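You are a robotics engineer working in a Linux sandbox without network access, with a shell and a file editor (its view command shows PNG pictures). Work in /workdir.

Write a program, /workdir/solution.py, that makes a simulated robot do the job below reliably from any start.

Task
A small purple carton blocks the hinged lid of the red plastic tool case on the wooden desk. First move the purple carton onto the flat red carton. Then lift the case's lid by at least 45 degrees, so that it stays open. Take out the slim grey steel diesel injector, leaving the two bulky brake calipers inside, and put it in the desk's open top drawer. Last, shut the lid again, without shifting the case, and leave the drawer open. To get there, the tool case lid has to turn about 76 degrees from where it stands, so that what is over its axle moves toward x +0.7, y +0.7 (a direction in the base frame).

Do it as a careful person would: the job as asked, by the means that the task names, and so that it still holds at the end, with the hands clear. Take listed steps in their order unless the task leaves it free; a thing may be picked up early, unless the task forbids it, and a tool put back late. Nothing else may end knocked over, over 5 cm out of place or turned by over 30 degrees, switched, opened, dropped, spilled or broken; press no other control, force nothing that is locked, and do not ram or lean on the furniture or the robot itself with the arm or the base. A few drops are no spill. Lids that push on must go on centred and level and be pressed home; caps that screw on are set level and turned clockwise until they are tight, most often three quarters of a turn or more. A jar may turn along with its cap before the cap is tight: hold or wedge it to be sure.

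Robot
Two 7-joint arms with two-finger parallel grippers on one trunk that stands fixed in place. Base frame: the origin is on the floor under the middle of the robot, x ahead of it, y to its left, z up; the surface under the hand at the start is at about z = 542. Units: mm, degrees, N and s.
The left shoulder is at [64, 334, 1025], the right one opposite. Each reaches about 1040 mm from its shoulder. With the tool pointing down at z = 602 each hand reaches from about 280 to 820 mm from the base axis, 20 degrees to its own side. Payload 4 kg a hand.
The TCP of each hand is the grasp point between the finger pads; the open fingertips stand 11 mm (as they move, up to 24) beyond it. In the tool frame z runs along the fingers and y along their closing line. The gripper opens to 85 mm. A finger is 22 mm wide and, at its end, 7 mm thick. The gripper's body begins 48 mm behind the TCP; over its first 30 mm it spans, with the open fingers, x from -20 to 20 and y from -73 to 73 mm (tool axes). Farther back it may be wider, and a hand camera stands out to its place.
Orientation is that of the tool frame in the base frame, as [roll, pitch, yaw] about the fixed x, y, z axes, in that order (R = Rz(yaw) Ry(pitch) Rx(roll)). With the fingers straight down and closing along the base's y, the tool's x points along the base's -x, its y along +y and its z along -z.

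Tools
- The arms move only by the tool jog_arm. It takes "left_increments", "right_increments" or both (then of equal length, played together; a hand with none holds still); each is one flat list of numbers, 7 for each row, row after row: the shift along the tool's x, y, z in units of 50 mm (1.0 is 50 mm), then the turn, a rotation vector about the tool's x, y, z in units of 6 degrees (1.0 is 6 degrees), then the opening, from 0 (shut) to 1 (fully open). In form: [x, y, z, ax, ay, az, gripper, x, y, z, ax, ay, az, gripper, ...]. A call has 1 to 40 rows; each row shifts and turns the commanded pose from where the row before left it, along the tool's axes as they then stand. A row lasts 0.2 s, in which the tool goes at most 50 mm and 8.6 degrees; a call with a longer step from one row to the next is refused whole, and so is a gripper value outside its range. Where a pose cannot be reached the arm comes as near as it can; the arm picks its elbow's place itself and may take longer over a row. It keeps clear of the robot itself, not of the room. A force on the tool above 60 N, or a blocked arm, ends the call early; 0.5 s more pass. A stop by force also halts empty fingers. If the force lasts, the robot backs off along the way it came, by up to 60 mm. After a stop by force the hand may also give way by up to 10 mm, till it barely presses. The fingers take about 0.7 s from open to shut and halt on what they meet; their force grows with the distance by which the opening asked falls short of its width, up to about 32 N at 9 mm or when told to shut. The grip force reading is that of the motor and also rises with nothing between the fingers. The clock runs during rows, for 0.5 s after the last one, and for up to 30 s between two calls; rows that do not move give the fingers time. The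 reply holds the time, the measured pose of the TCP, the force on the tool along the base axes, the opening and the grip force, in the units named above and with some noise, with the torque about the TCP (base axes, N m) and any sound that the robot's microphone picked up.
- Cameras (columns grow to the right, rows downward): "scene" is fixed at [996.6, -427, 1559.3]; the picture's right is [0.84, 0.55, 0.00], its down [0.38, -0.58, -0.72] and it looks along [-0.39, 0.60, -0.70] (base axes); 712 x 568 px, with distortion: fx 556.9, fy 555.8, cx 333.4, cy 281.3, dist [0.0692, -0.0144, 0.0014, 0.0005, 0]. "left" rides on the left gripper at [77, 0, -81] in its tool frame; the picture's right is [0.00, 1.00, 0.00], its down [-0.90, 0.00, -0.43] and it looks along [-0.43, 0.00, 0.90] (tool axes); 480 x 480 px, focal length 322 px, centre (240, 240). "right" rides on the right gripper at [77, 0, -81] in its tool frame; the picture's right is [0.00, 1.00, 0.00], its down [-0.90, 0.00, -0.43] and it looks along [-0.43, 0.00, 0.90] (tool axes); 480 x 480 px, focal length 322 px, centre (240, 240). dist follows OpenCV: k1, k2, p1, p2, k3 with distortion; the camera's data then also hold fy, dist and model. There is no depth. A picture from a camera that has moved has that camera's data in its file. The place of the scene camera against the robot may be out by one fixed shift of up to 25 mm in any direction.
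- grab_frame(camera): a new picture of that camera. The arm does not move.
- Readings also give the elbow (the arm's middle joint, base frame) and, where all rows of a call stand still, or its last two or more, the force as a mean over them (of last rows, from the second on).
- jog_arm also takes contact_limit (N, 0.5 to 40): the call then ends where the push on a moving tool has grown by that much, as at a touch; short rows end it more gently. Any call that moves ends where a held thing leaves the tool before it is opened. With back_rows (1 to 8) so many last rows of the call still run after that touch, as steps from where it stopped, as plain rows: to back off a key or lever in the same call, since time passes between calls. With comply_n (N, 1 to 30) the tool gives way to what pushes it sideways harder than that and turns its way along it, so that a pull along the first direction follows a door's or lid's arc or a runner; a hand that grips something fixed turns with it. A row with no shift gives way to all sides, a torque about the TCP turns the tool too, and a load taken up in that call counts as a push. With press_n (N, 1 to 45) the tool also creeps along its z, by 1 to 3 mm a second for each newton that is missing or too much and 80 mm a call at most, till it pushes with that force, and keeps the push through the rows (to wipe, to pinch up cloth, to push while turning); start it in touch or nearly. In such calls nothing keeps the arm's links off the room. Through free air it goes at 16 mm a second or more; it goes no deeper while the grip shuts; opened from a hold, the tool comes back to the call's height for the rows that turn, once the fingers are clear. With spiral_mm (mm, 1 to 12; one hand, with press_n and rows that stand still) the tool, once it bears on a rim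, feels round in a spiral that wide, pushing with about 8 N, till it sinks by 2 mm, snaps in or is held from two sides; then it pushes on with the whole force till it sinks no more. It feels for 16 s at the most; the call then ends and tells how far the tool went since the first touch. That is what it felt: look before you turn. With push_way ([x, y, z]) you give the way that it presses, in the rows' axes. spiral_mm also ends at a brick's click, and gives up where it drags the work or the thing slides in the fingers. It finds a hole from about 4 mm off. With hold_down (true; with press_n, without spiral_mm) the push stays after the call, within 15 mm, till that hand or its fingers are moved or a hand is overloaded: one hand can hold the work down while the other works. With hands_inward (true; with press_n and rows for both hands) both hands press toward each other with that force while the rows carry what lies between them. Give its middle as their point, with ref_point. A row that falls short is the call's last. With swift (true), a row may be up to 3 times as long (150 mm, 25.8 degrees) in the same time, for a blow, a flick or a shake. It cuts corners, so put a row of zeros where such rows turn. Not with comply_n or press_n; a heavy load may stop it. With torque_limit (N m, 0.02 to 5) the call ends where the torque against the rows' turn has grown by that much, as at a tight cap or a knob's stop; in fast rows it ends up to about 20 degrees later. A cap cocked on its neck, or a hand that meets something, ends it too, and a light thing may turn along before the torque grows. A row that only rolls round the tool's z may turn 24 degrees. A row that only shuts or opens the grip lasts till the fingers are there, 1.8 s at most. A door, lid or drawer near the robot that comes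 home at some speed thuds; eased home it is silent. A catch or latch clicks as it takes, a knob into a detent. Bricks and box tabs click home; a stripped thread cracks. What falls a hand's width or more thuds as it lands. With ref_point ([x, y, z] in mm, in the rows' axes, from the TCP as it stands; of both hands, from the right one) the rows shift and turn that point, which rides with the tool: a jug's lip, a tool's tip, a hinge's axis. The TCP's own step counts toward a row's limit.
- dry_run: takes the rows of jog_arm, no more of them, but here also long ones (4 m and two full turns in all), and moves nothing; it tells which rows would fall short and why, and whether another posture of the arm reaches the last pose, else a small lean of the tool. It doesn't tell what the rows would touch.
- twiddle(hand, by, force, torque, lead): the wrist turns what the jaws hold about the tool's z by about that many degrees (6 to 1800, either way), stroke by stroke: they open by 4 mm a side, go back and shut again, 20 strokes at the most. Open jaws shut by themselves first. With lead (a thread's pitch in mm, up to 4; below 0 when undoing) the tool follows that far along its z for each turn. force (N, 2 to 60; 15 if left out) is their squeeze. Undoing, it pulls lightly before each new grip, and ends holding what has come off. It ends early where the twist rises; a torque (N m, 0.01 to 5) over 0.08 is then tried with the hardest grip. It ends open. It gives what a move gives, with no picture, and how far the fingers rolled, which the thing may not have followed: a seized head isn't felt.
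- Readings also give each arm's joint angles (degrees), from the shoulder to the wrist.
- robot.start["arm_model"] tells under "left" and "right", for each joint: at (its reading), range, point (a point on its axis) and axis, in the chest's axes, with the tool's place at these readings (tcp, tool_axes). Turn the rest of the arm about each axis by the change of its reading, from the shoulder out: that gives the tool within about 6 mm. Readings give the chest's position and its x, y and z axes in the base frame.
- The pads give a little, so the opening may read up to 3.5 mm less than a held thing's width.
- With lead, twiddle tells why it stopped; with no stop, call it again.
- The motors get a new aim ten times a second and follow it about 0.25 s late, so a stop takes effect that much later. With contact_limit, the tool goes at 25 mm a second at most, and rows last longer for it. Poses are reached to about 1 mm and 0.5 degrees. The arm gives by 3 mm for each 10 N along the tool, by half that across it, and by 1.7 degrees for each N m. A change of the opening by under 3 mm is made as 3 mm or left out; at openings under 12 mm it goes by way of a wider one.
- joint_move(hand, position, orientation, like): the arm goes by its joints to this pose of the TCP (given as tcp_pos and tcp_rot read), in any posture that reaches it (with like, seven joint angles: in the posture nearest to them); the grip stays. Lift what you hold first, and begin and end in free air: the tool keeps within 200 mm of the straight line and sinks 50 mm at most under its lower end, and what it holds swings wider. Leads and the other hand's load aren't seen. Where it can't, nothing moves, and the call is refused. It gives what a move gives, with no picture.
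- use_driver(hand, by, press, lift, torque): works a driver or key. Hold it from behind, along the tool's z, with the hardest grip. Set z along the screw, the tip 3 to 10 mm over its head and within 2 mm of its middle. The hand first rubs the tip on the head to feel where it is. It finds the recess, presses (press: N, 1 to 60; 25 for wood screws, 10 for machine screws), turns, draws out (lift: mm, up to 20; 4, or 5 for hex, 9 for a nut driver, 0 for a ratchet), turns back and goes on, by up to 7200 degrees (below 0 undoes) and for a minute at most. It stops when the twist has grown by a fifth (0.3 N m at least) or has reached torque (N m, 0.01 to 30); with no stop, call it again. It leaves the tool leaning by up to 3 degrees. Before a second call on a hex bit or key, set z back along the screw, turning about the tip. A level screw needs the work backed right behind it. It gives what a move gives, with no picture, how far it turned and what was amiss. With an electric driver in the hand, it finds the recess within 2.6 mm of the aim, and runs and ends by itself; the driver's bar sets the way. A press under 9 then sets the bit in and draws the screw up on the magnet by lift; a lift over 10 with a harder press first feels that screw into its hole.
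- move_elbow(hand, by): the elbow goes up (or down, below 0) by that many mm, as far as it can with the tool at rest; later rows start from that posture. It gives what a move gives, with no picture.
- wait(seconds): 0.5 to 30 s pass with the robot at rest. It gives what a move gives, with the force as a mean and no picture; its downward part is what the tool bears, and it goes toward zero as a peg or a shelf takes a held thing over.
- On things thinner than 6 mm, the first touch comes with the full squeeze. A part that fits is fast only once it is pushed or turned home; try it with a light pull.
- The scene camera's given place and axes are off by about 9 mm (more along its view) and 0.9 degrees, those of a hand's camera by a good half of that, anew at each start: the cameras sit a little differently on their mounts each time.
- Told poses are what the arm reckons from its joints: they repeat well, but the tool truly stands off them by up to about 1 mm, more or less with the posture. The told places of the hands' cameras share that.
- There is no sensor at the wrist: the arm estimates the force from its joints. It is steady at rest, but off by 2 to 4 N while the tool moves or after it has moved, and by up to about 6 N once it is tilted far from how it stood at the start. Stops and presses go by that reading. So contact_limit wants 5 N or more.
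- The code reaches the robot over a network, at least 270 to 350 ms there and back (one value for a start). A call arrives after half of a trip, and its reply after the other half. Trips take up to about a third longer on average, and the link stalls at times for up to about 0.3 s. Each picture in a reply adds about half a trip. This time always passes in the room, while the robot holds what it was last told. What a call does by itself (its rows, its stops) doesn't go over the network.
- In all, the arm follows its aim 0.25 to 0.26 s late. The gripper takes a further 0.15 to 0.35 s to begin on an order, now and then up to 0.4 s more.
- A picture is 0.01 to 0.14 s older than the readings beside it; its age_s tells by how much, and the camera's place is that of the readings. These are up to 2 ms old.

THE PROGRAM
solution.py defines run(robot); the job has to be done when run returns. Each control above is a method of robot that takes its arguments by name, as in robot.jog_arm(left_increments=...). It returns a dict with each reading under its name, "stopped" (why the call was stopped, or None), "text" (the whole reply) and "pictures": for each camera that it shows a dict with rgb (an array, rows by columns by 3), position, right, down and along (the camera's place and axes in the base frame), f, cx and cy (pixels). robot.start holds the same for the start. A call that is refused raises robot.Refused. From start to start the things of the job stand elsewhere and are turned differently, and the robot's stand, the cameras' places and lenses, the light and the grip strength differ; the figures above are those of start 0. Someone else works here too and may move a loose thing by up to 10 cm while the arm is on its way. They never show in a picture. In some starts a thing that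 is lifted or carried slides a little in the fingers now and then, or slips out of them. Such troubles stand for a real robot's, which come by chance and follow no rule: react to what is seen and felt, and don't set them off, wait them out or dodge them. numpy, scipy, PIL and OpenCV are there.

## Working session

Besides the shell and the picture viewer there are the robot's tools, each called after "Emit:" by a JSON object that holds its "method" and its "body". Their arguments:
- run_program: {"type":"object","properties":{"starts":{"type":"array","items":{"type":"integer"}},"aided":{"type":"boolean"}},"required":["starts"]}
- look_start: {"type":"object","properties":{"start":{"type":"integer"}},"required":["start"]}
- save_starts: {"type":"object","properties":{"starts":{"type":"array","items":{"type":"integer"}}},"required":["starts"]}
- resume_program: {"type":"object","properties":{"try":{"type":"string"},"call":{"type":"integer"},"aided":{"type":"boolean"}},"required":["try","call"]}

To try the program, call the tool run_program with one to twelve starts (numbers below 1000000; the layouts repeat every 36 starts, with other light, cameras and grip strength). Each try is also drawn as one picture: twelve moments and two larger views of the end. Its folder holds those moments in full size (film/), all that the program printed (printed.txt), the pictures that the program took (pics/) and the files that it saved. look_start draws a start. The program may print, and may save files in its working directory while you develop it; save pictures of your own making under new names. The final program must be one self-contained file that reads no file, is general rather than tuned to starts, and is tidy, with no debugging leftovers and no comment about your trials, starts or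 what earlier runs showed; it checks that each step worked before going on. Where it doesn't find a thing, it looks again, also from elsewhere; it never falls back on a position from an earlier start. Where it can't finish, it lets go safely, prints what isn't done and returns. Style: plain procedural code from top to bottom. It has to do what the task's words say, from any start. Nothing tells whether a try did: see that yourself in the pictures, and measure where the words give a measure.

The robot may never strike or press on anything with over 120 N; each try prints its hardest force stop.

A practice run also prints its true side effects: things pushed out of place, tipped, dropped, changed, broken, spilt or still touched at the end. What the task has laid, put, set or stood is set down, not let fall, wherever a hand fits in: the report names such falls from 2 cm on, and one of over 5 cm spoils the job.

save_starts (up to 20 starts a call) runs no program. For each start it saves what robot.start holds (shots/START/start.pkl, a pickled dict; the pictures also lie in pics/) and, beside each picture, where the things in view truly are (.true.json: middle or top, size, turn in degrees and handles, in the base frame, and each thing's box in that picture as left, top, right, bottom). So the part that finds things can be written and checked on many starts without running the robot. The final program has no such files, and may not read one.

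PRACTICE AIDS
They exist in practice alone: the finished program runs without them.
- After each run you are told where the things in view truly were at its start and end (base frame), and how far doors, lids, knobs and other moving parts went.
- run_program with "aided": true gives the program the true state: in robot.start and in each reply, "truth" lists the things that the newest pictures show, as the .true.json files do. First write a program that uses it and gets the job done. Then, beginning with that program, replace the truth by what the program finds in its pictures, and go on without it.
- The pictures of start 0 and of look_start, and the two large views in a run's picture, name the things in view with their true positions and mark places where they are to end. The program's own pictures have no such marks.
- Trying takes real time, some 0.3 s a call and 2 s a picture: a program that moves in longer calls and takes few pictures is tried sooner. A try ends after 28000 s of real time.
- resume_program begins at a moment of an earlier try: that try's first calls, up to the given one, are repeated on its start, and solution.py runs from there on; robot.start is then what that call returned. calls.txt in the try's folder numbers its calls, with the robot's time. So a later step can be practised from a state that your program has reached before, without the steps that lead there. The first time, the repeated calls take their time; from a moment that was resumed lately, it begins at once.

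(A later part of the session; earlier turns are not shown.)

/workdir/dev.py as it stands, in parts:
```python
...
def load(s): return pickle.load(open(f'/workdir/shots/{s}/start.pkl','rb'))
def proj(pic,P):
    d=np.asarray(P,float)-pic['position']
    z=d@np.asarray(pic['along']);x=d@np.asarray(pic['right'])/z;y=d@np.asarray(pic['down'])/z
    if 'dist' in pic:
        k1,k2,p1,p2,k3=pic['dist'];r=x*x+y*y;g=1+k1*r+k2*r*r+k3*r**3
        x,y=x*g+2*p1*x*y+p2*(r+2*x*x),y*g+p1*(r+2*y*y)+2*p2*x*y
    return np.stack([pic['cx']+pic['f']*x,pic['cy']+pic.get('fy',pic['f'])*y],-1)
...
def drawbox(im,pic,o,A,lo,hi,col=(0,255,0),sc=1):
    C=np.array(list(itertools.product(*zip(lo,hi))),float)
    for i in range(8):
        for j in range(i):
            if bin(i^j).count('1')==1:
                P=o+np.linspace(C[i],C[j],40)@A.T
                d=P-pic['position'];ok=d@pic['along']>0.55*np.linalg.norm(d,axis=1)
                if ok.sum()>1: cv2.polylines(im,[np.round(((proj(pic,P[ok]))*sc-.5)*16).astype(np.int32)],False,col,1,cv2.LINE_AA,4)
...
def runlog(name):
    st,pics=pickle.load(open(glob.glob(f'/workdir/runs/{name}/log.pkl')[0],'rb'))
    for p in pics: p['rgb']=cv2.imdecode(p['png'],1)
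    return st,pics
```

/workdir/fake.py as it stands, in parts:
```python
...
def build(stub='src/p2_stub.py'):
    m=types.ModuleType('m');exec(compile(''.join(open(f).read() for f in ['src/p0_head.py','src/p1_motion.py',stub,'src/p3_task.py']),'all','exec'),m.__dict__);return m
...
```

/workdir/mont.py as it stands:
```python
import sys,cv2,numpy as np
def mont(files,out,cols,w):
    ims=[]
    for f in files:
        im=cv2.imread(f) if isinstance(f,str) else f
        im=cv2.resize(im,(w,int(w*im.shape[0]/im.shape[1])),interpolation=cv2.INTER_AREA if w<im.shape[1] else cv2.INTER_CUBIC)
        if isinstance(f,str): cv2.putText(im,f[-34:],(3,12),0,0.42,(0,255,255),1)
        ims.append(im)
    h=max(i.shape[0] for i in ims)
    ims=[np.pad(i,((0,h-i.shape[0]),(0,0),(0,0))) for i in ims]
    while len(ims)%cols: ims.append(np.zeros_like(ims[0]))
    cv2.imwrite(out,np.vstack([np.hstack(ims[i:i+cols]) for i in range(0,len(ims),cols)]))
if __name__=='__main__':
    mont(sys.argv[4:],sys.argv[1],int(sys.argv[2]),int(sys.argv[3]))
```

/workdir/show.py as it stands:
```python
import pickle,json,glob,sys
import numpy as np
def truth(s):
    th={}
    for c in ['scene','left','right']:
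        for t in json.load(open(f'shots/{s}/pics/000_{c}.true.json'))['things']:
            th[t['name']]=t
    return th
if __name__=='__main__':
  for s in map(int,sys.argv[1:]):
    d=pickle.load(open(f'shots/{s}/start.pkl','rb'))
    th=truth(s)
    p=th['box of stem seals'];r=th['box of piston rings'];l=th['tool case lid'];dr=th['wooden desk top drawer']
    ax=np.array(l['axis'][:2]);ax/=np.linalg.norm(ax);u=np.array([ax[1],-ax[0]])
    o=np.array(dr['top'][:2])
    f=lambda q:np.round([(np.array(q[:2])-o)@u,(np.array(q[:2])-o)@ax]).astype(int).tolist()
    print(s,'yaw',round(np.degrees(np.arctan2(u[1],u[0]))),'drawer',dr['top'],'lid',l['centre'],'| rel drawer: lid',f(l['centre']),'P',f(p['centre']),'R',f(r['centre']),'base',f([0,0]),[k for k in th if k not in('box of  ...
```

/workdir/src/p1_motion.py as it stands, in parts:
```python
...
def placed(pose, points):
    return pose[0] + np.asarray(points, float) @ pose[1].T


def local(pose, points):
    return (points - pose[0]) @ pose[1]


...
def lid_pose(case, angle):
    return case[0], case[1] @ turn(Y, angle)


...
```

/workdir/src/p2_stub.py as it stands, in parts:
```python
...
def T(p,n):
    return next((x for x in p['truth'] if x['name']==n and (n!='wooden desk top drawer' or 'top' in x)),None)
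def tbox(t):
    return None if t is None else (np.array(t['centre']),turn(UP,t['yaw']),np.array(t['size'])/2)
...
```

View /tmp/m.png

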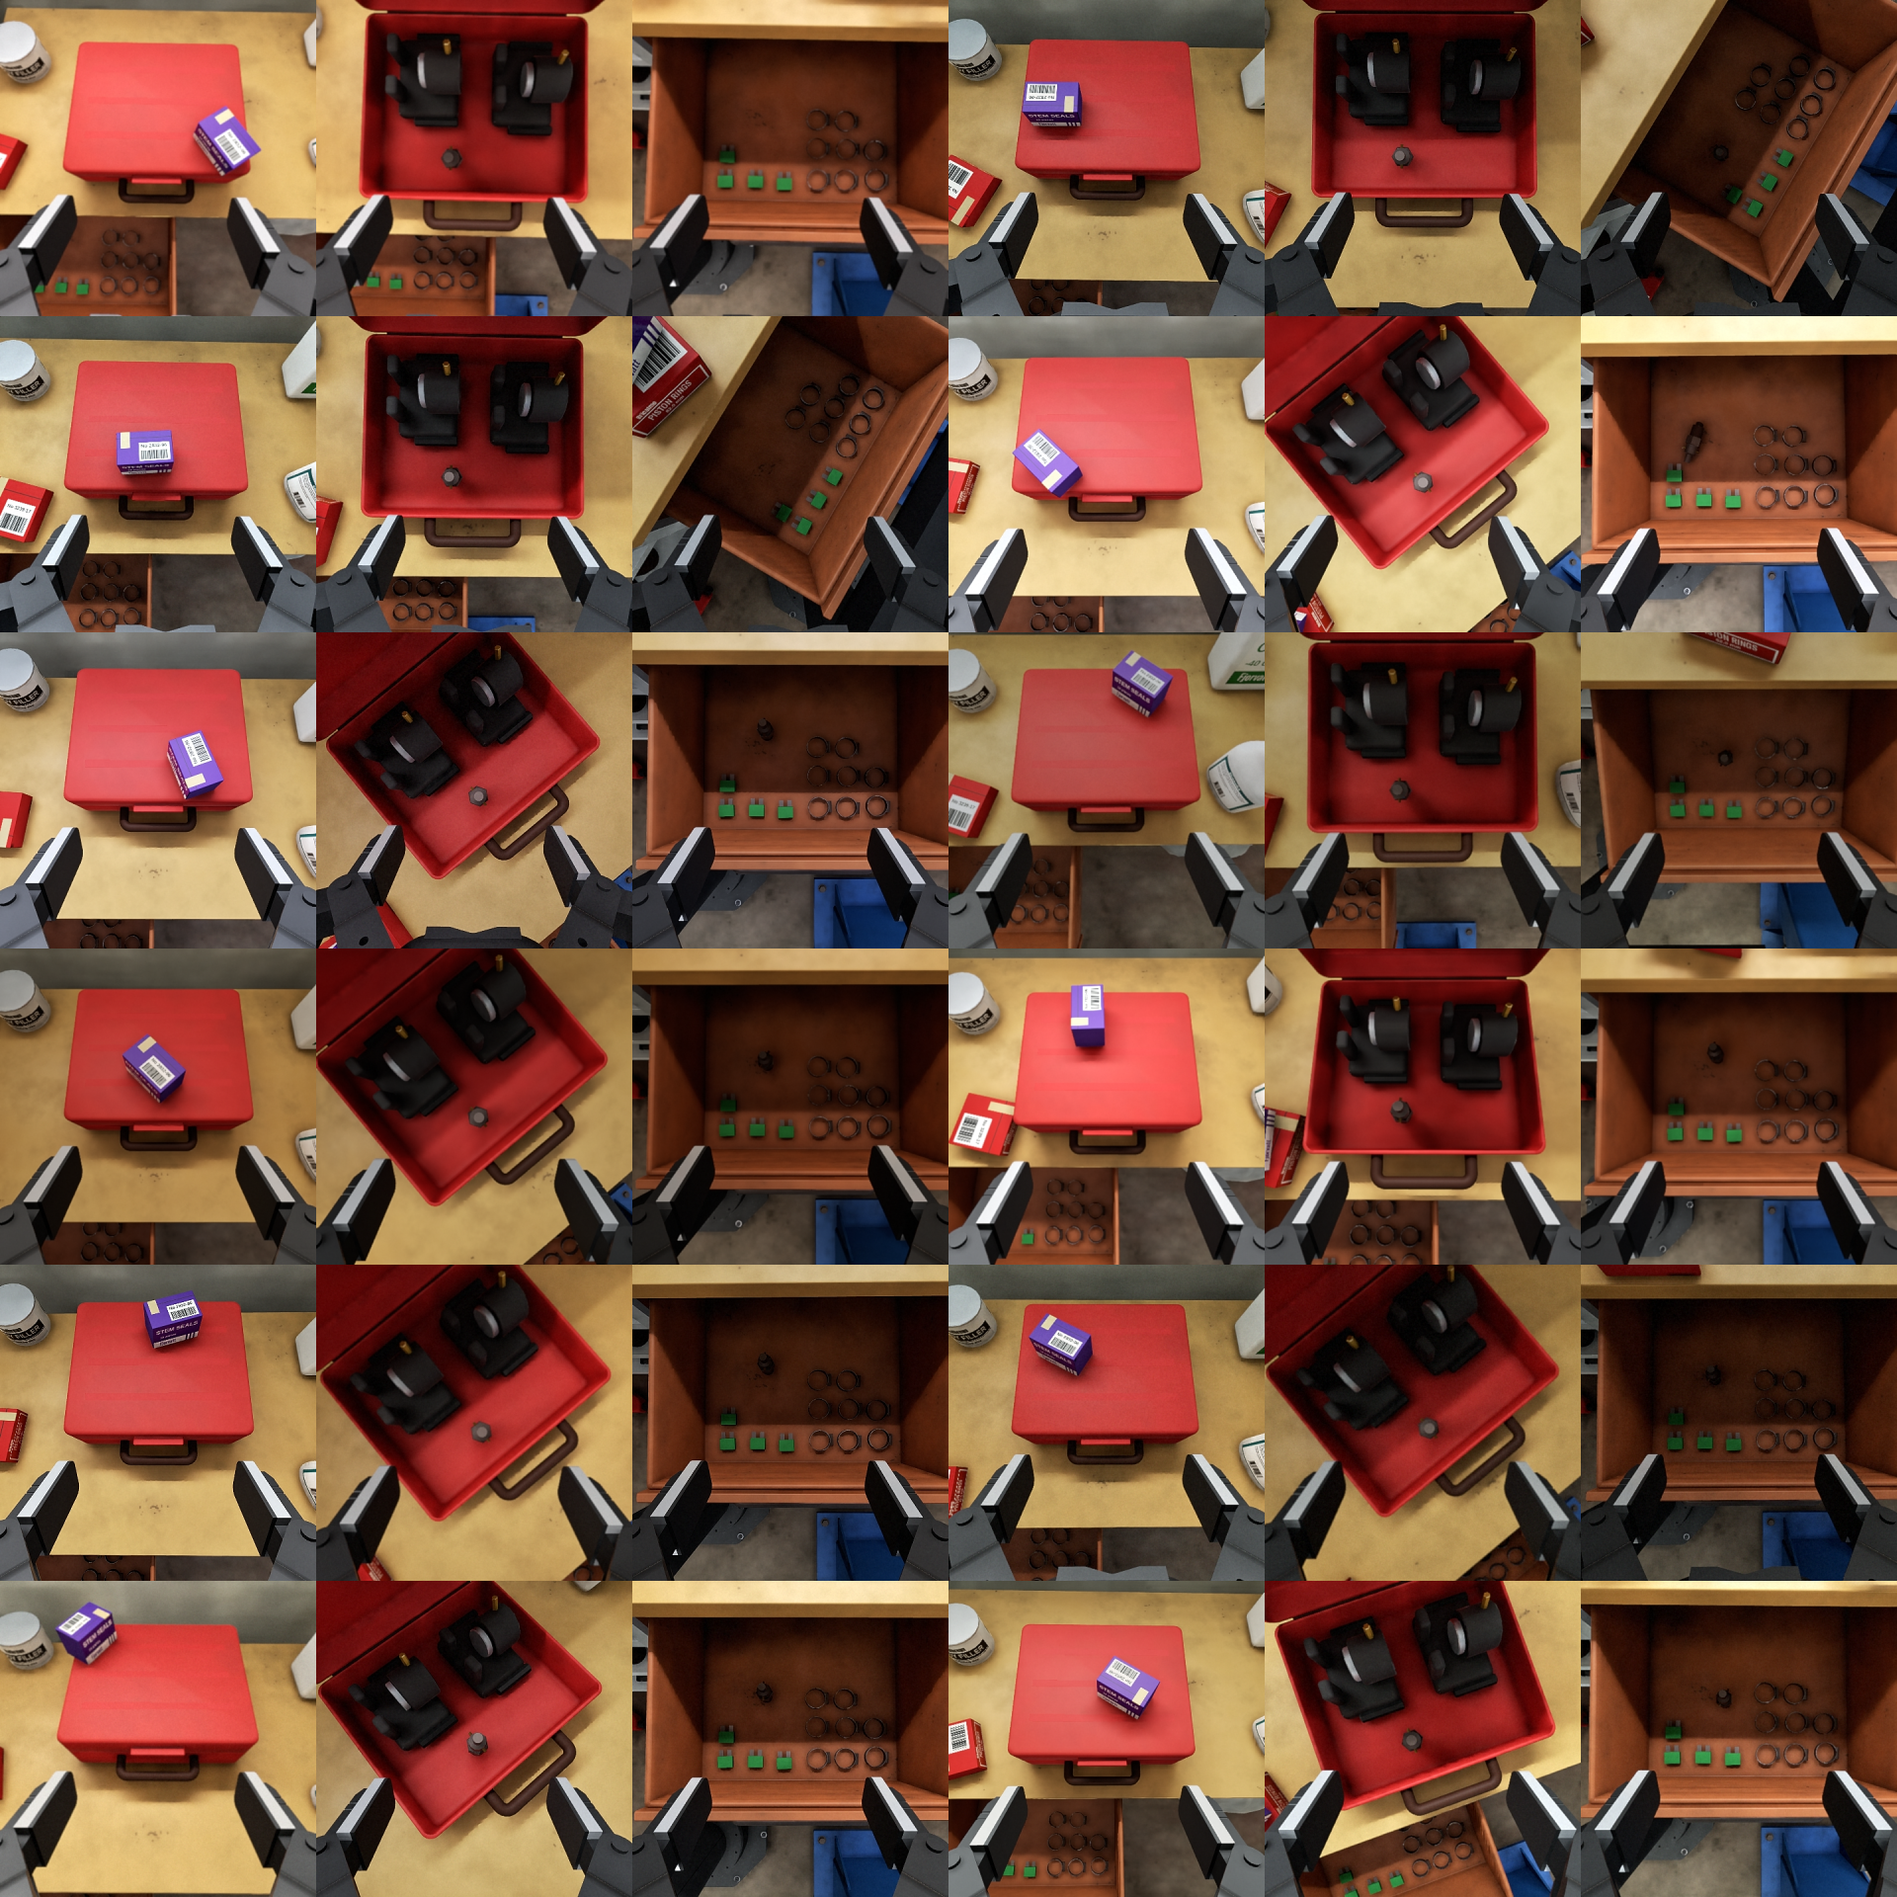

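```bash
cd /workdir && cat > colstat.py <<'E'
from dev import *
from fake import build
m=build()
rng=np.random.default_rng(0)
S={}
def add(k,p,P):
    px=proj(p,P);ok=(px[:,0]>2)&(px[:,0]<477)&(px[:,1]>2)&(px[:,1]<270);px=px[ok].astype(int)
    if len(px)<3:return
    im=cv2.GaussianBlur(p['rgb'].astype(np.float32),(0,0),1.0);S.setdefault(k,[]).append(np.median(im[px[:,1],px[:,0]],0))
def R(lo,hi): return rng.uniform(lo,hi,(30,3))
for d in sorted(glob.glob('runs/01[02]_*')):
  st,pics=runlog(d[5:])
  for p in pics:
    j=p['job'];case,desk=j['case'],j['desk'];T={t['name']:t for t in p['truth']}
    if 'calibrate' in p['tag'] and j['lid']==0:
        for x in(-220,-125,-30): add('lid',p,m.placed(case,R((x-10,-130,40),(x+10,130,40))))
        add('desk',p,m.placed(case,R((-120,165,-59),(-20,185,-59))));add('desk',p,m.placed(case,R((-280,85,-59),(-270,130,-59))))
        add('handle',p,m.placed(case,R((-292,-40,-8),(-289,40,-8))))
    if 'find_inj' in p['tag'] and 'drawer' not in p['tag']:
        add('floor',p,m.placed(case,R((-210,-100,-54),(-170,-20,-54))));add('floor_back',p,m.placed(case,R((-100,-5,-54),(-40,5,-54))));add('floor_side',p,m.placed(case,R((-200,130,-54),(-160,140,-54))));add('floor_side',p,m.placed(case,R((-200,-140,-54),(-160,-130,-54))))
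        add('lid_in',p,m.placed(m.lid_pose(case,77),R((-60,-100,35),(-20,100,35))))
        add('caliper',p,m.placed(case,R((-120,50,-35),(-100,80,-35))))
        if T['diesel injector']['tilt']<5: add('inj',p,np.array(T['diesel injector']['centre'])+R((-6,-6,20),(6,6,30)))
    if 'drawer' in p['tag']:
        add('dr_floor',p,m.placed(desk,R((-60,-220,542),(0,-100,542))));add('dr_front',p,m.placed(desk,R((-219,-330,600),(-218,-140,660))));add('dr_side',p,m.placed(desk,R((-180,-47,600),(-100,-46,660))))
    if 'locate' in p['tag'] or 'pick' in p['tag']:
        for n,k in(('box of stem seals','purple'),('box of piston rings','redbox')):
            if n in T and np.linalg.norm(T[n]['centre']-np.array(p['position']))<350 and T.get('box of stem seals',{'centre':[0,0,0]})['centre'][2]>850:
                b=m.tbox(T[n]);P=m.placed(b,R((-.8,-.8,1),(.8,.8,1))*b[2]);add(k,p,P)
np.set_printoptions(precision=2,suppress=True,linewidth=200)
for k,v in S.items():
    v=np.array(v,np.float32);h=cv2.cvtColor(v[None]/255,cv2.COLOR_RGB2HSV)[0];h[:,0]=(h[:,0]+180)%360-180
    print('%-10s'%k,len(v),'hue',np.percentile(h[:,0],[0,10,50,90,100]),'sat',np.percentile(h[:,1],[0,10,50,90,100]),'val',np.percentile(h[:,2]*255,[0,10,50,90,100]).round())
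E
python3 colstat.py
```

```text
Traceback (most recent call last):
  File "/workdir/colstat.py", line 23, in <module>
    if T['diesel injector']['tilt']<5: add('inj',p,np.array(T['diesel injector']['centre'])+R((-6,-6,20),(6,6,30)))
       ~^^^^^^^^^^^^^^^^^^^
KeyError: 'diesel injector'
```

```bash
cd /workdir && sed -i "s/if T\['diesel injector'\]\['tilt'\]<5/if 'diesel injector' in T and T['diesel injector']['tilt']<5/" colstat.py && python3 colstat.py; python3 - <<'E'
from dev import *
ims=[]
for s in [0,2,9,20,22,28]:
    st=load(s)
    ims+=[st['pictures'][h]['rgb'][...,::-1].copy() for h in('left','right')]
mont(ims,'/tmp/m.png',6,320)
E
```

```text
lid        207 hue [-25.26  -1.45   1.05   2.34   3.33] sat [0.35 0.57 0.65 0.73 0.79] val [132. 180. 214. 243. 255.]
desk       110 hue [-66.61  -0.54  28.91  33.91  41.71] sat [0.08 0.48 0.61 0.68 0.73] val [ 53. 110. 182. 240. 254.]
handle     48 hue [ 7.36 12.05 16.21 28.84 33.79] sat [0.42 0.51 0.65 0.75 0.82] val [ 23.  31.  45.  83. 110.]
purple     48 hue [-133.   -123.46 -100.17  -63.11   99.2 ] sat [0.02 0.07 0.37 0.57 0.6 ] val [149. 160. 193. 234. 249.]
redbox     17 hue [-2.76 -0.12  1.23  2.79 11.57] sat [0.2  0.28 0.56 0.65 0.67] val [174. 184. 203. 236. 253.]
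dr_floor   22 hue [16.62 17.45 18.68 19.41 20.22] sat [0.71 0.77 0.83 0.86 0.89] val [ 40.  44.  60.  93. 112.]
dr_side    19 hue [16.86 17.13 18.41 18.88 19.1 ] sat [0.75 0.76 0.8  0.88 0.89] val [ 62.  71. 100. 122. 139.]
floor      24 hue [-0.48  0.32  1.34  1.48  1.87] sat [0.61 0.7  0.81 0.82 0.84] val [114. 119. 151. 184. 227.]
floor_back 24 hue [-0.11  0.3   0.8   1.16  1.73] sat [0.86 0.91 0.93 0.94 0.94] val [36. 49. 64. 80. 89.]
floor_side 41 hue [-1.06 -0.04  1.25  1.65  2.09] sat [0.74 0.78 0.84 0.88 0.94] val [ 68.  80. 115. 138. 168.]
caliper    24 hue [-176.34 -121.19   15.09   56.83  174.24] sat [0.03 0.04 0.11 0.15 0.16] val [20. 22. 30. 36. 47.]
inj        12 hue [-0.6   1.28 11.12 19.22 19.86] sat [0.09 0.14 0.19 0.28 0.6 ] val [ 58.  73.  97. 130. 170.]
dr_front   3 hue [18.62 18.74 19.23 19.27 19.28] sat [0.72 0.73 0.74 0.74 0.74] val [102. 103. 106. 115. 117.]
lid_in     8 hue [-0.27  0.01  0.48  0.86  1.02] sat [0.87 0.9  0.93 0.95 0.95] val [ 82.  82.  94. 113. 141.]
```

View /tmp/m.png

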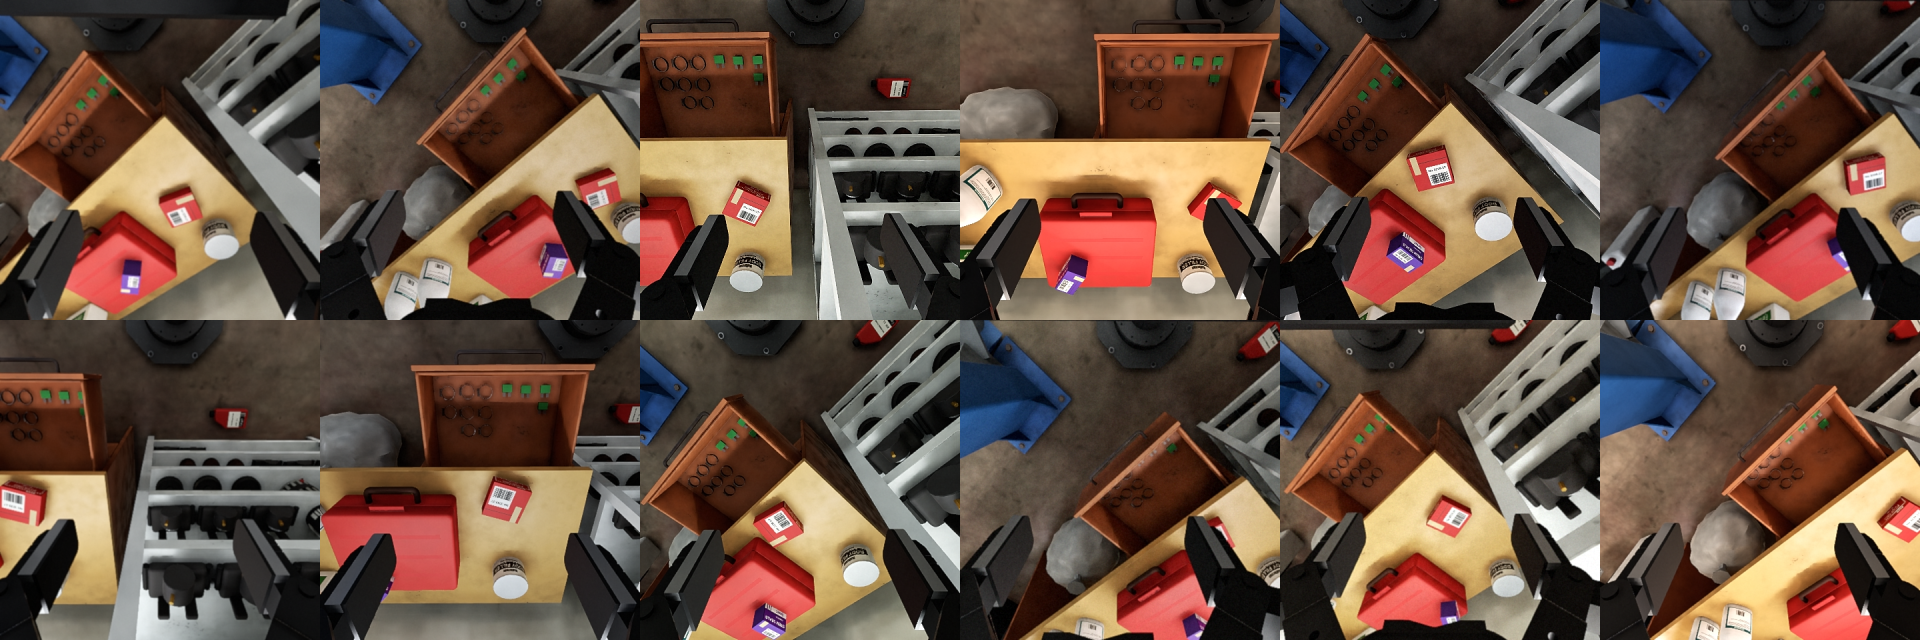

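```bash
cd /workdir && python3 - <<'E'
from dev import *
from fake import build
m=build()
ims=[]
for r,ns in (('010_start5',(58,68,71)),('012_start46',(68,72,74))):
    st,pics=runlog(r)
    for p in pics:
        if p['n'] in ns:
            im=cv2.resize((255*(p['rgb'][...,::-1]/255)**.6).astype(np.uint8),None,fx=2,fy=2,interpolation=cv2.INTER_CUBIC)
            for t in p['truth']:
                if 'caliper' in t['name'] and t['centre'][2]<900:
                    b=m.tbox(t);print(m.local(p['job']['case'],b[0]).round(),t['size'],t['yaw'])
                    drawbox(im,p,b[0],b[1],-b[2],b[2],sc=2)
            ims.append(im[:760,100:860])
mont(ims,'/tmp/m.png',3,640)
E
```

```text
[-86. -73. -17.] [120.0, 95.0, 74.0] 45.0
[-75.  68. -17.] [120.0, 95.0, 74.0] 45.0
[-75.  68. -17.] [120.0, 95.0, 74.0] 45.0
[-86. -73. -17.] [120.0, 95.0, 74.0] 45.0
[-85. -73. -17.] [120.0, 95.0, 74.0] 0.0
[-75.  68. -17.] [120.0, 95.0, 74.0] 0.0
[-75.  68. -17.] [120.0, 95.0, 74.0] 0.0
[-85. -73. -17.] [120.0, 95.0, 74.0] 0.0
[-75.  68. -17.] [120.0, 95.0, 74.0] 0.0
[-85. -73. -17.] [120.0, 95.0, 74.0] 0.0
```

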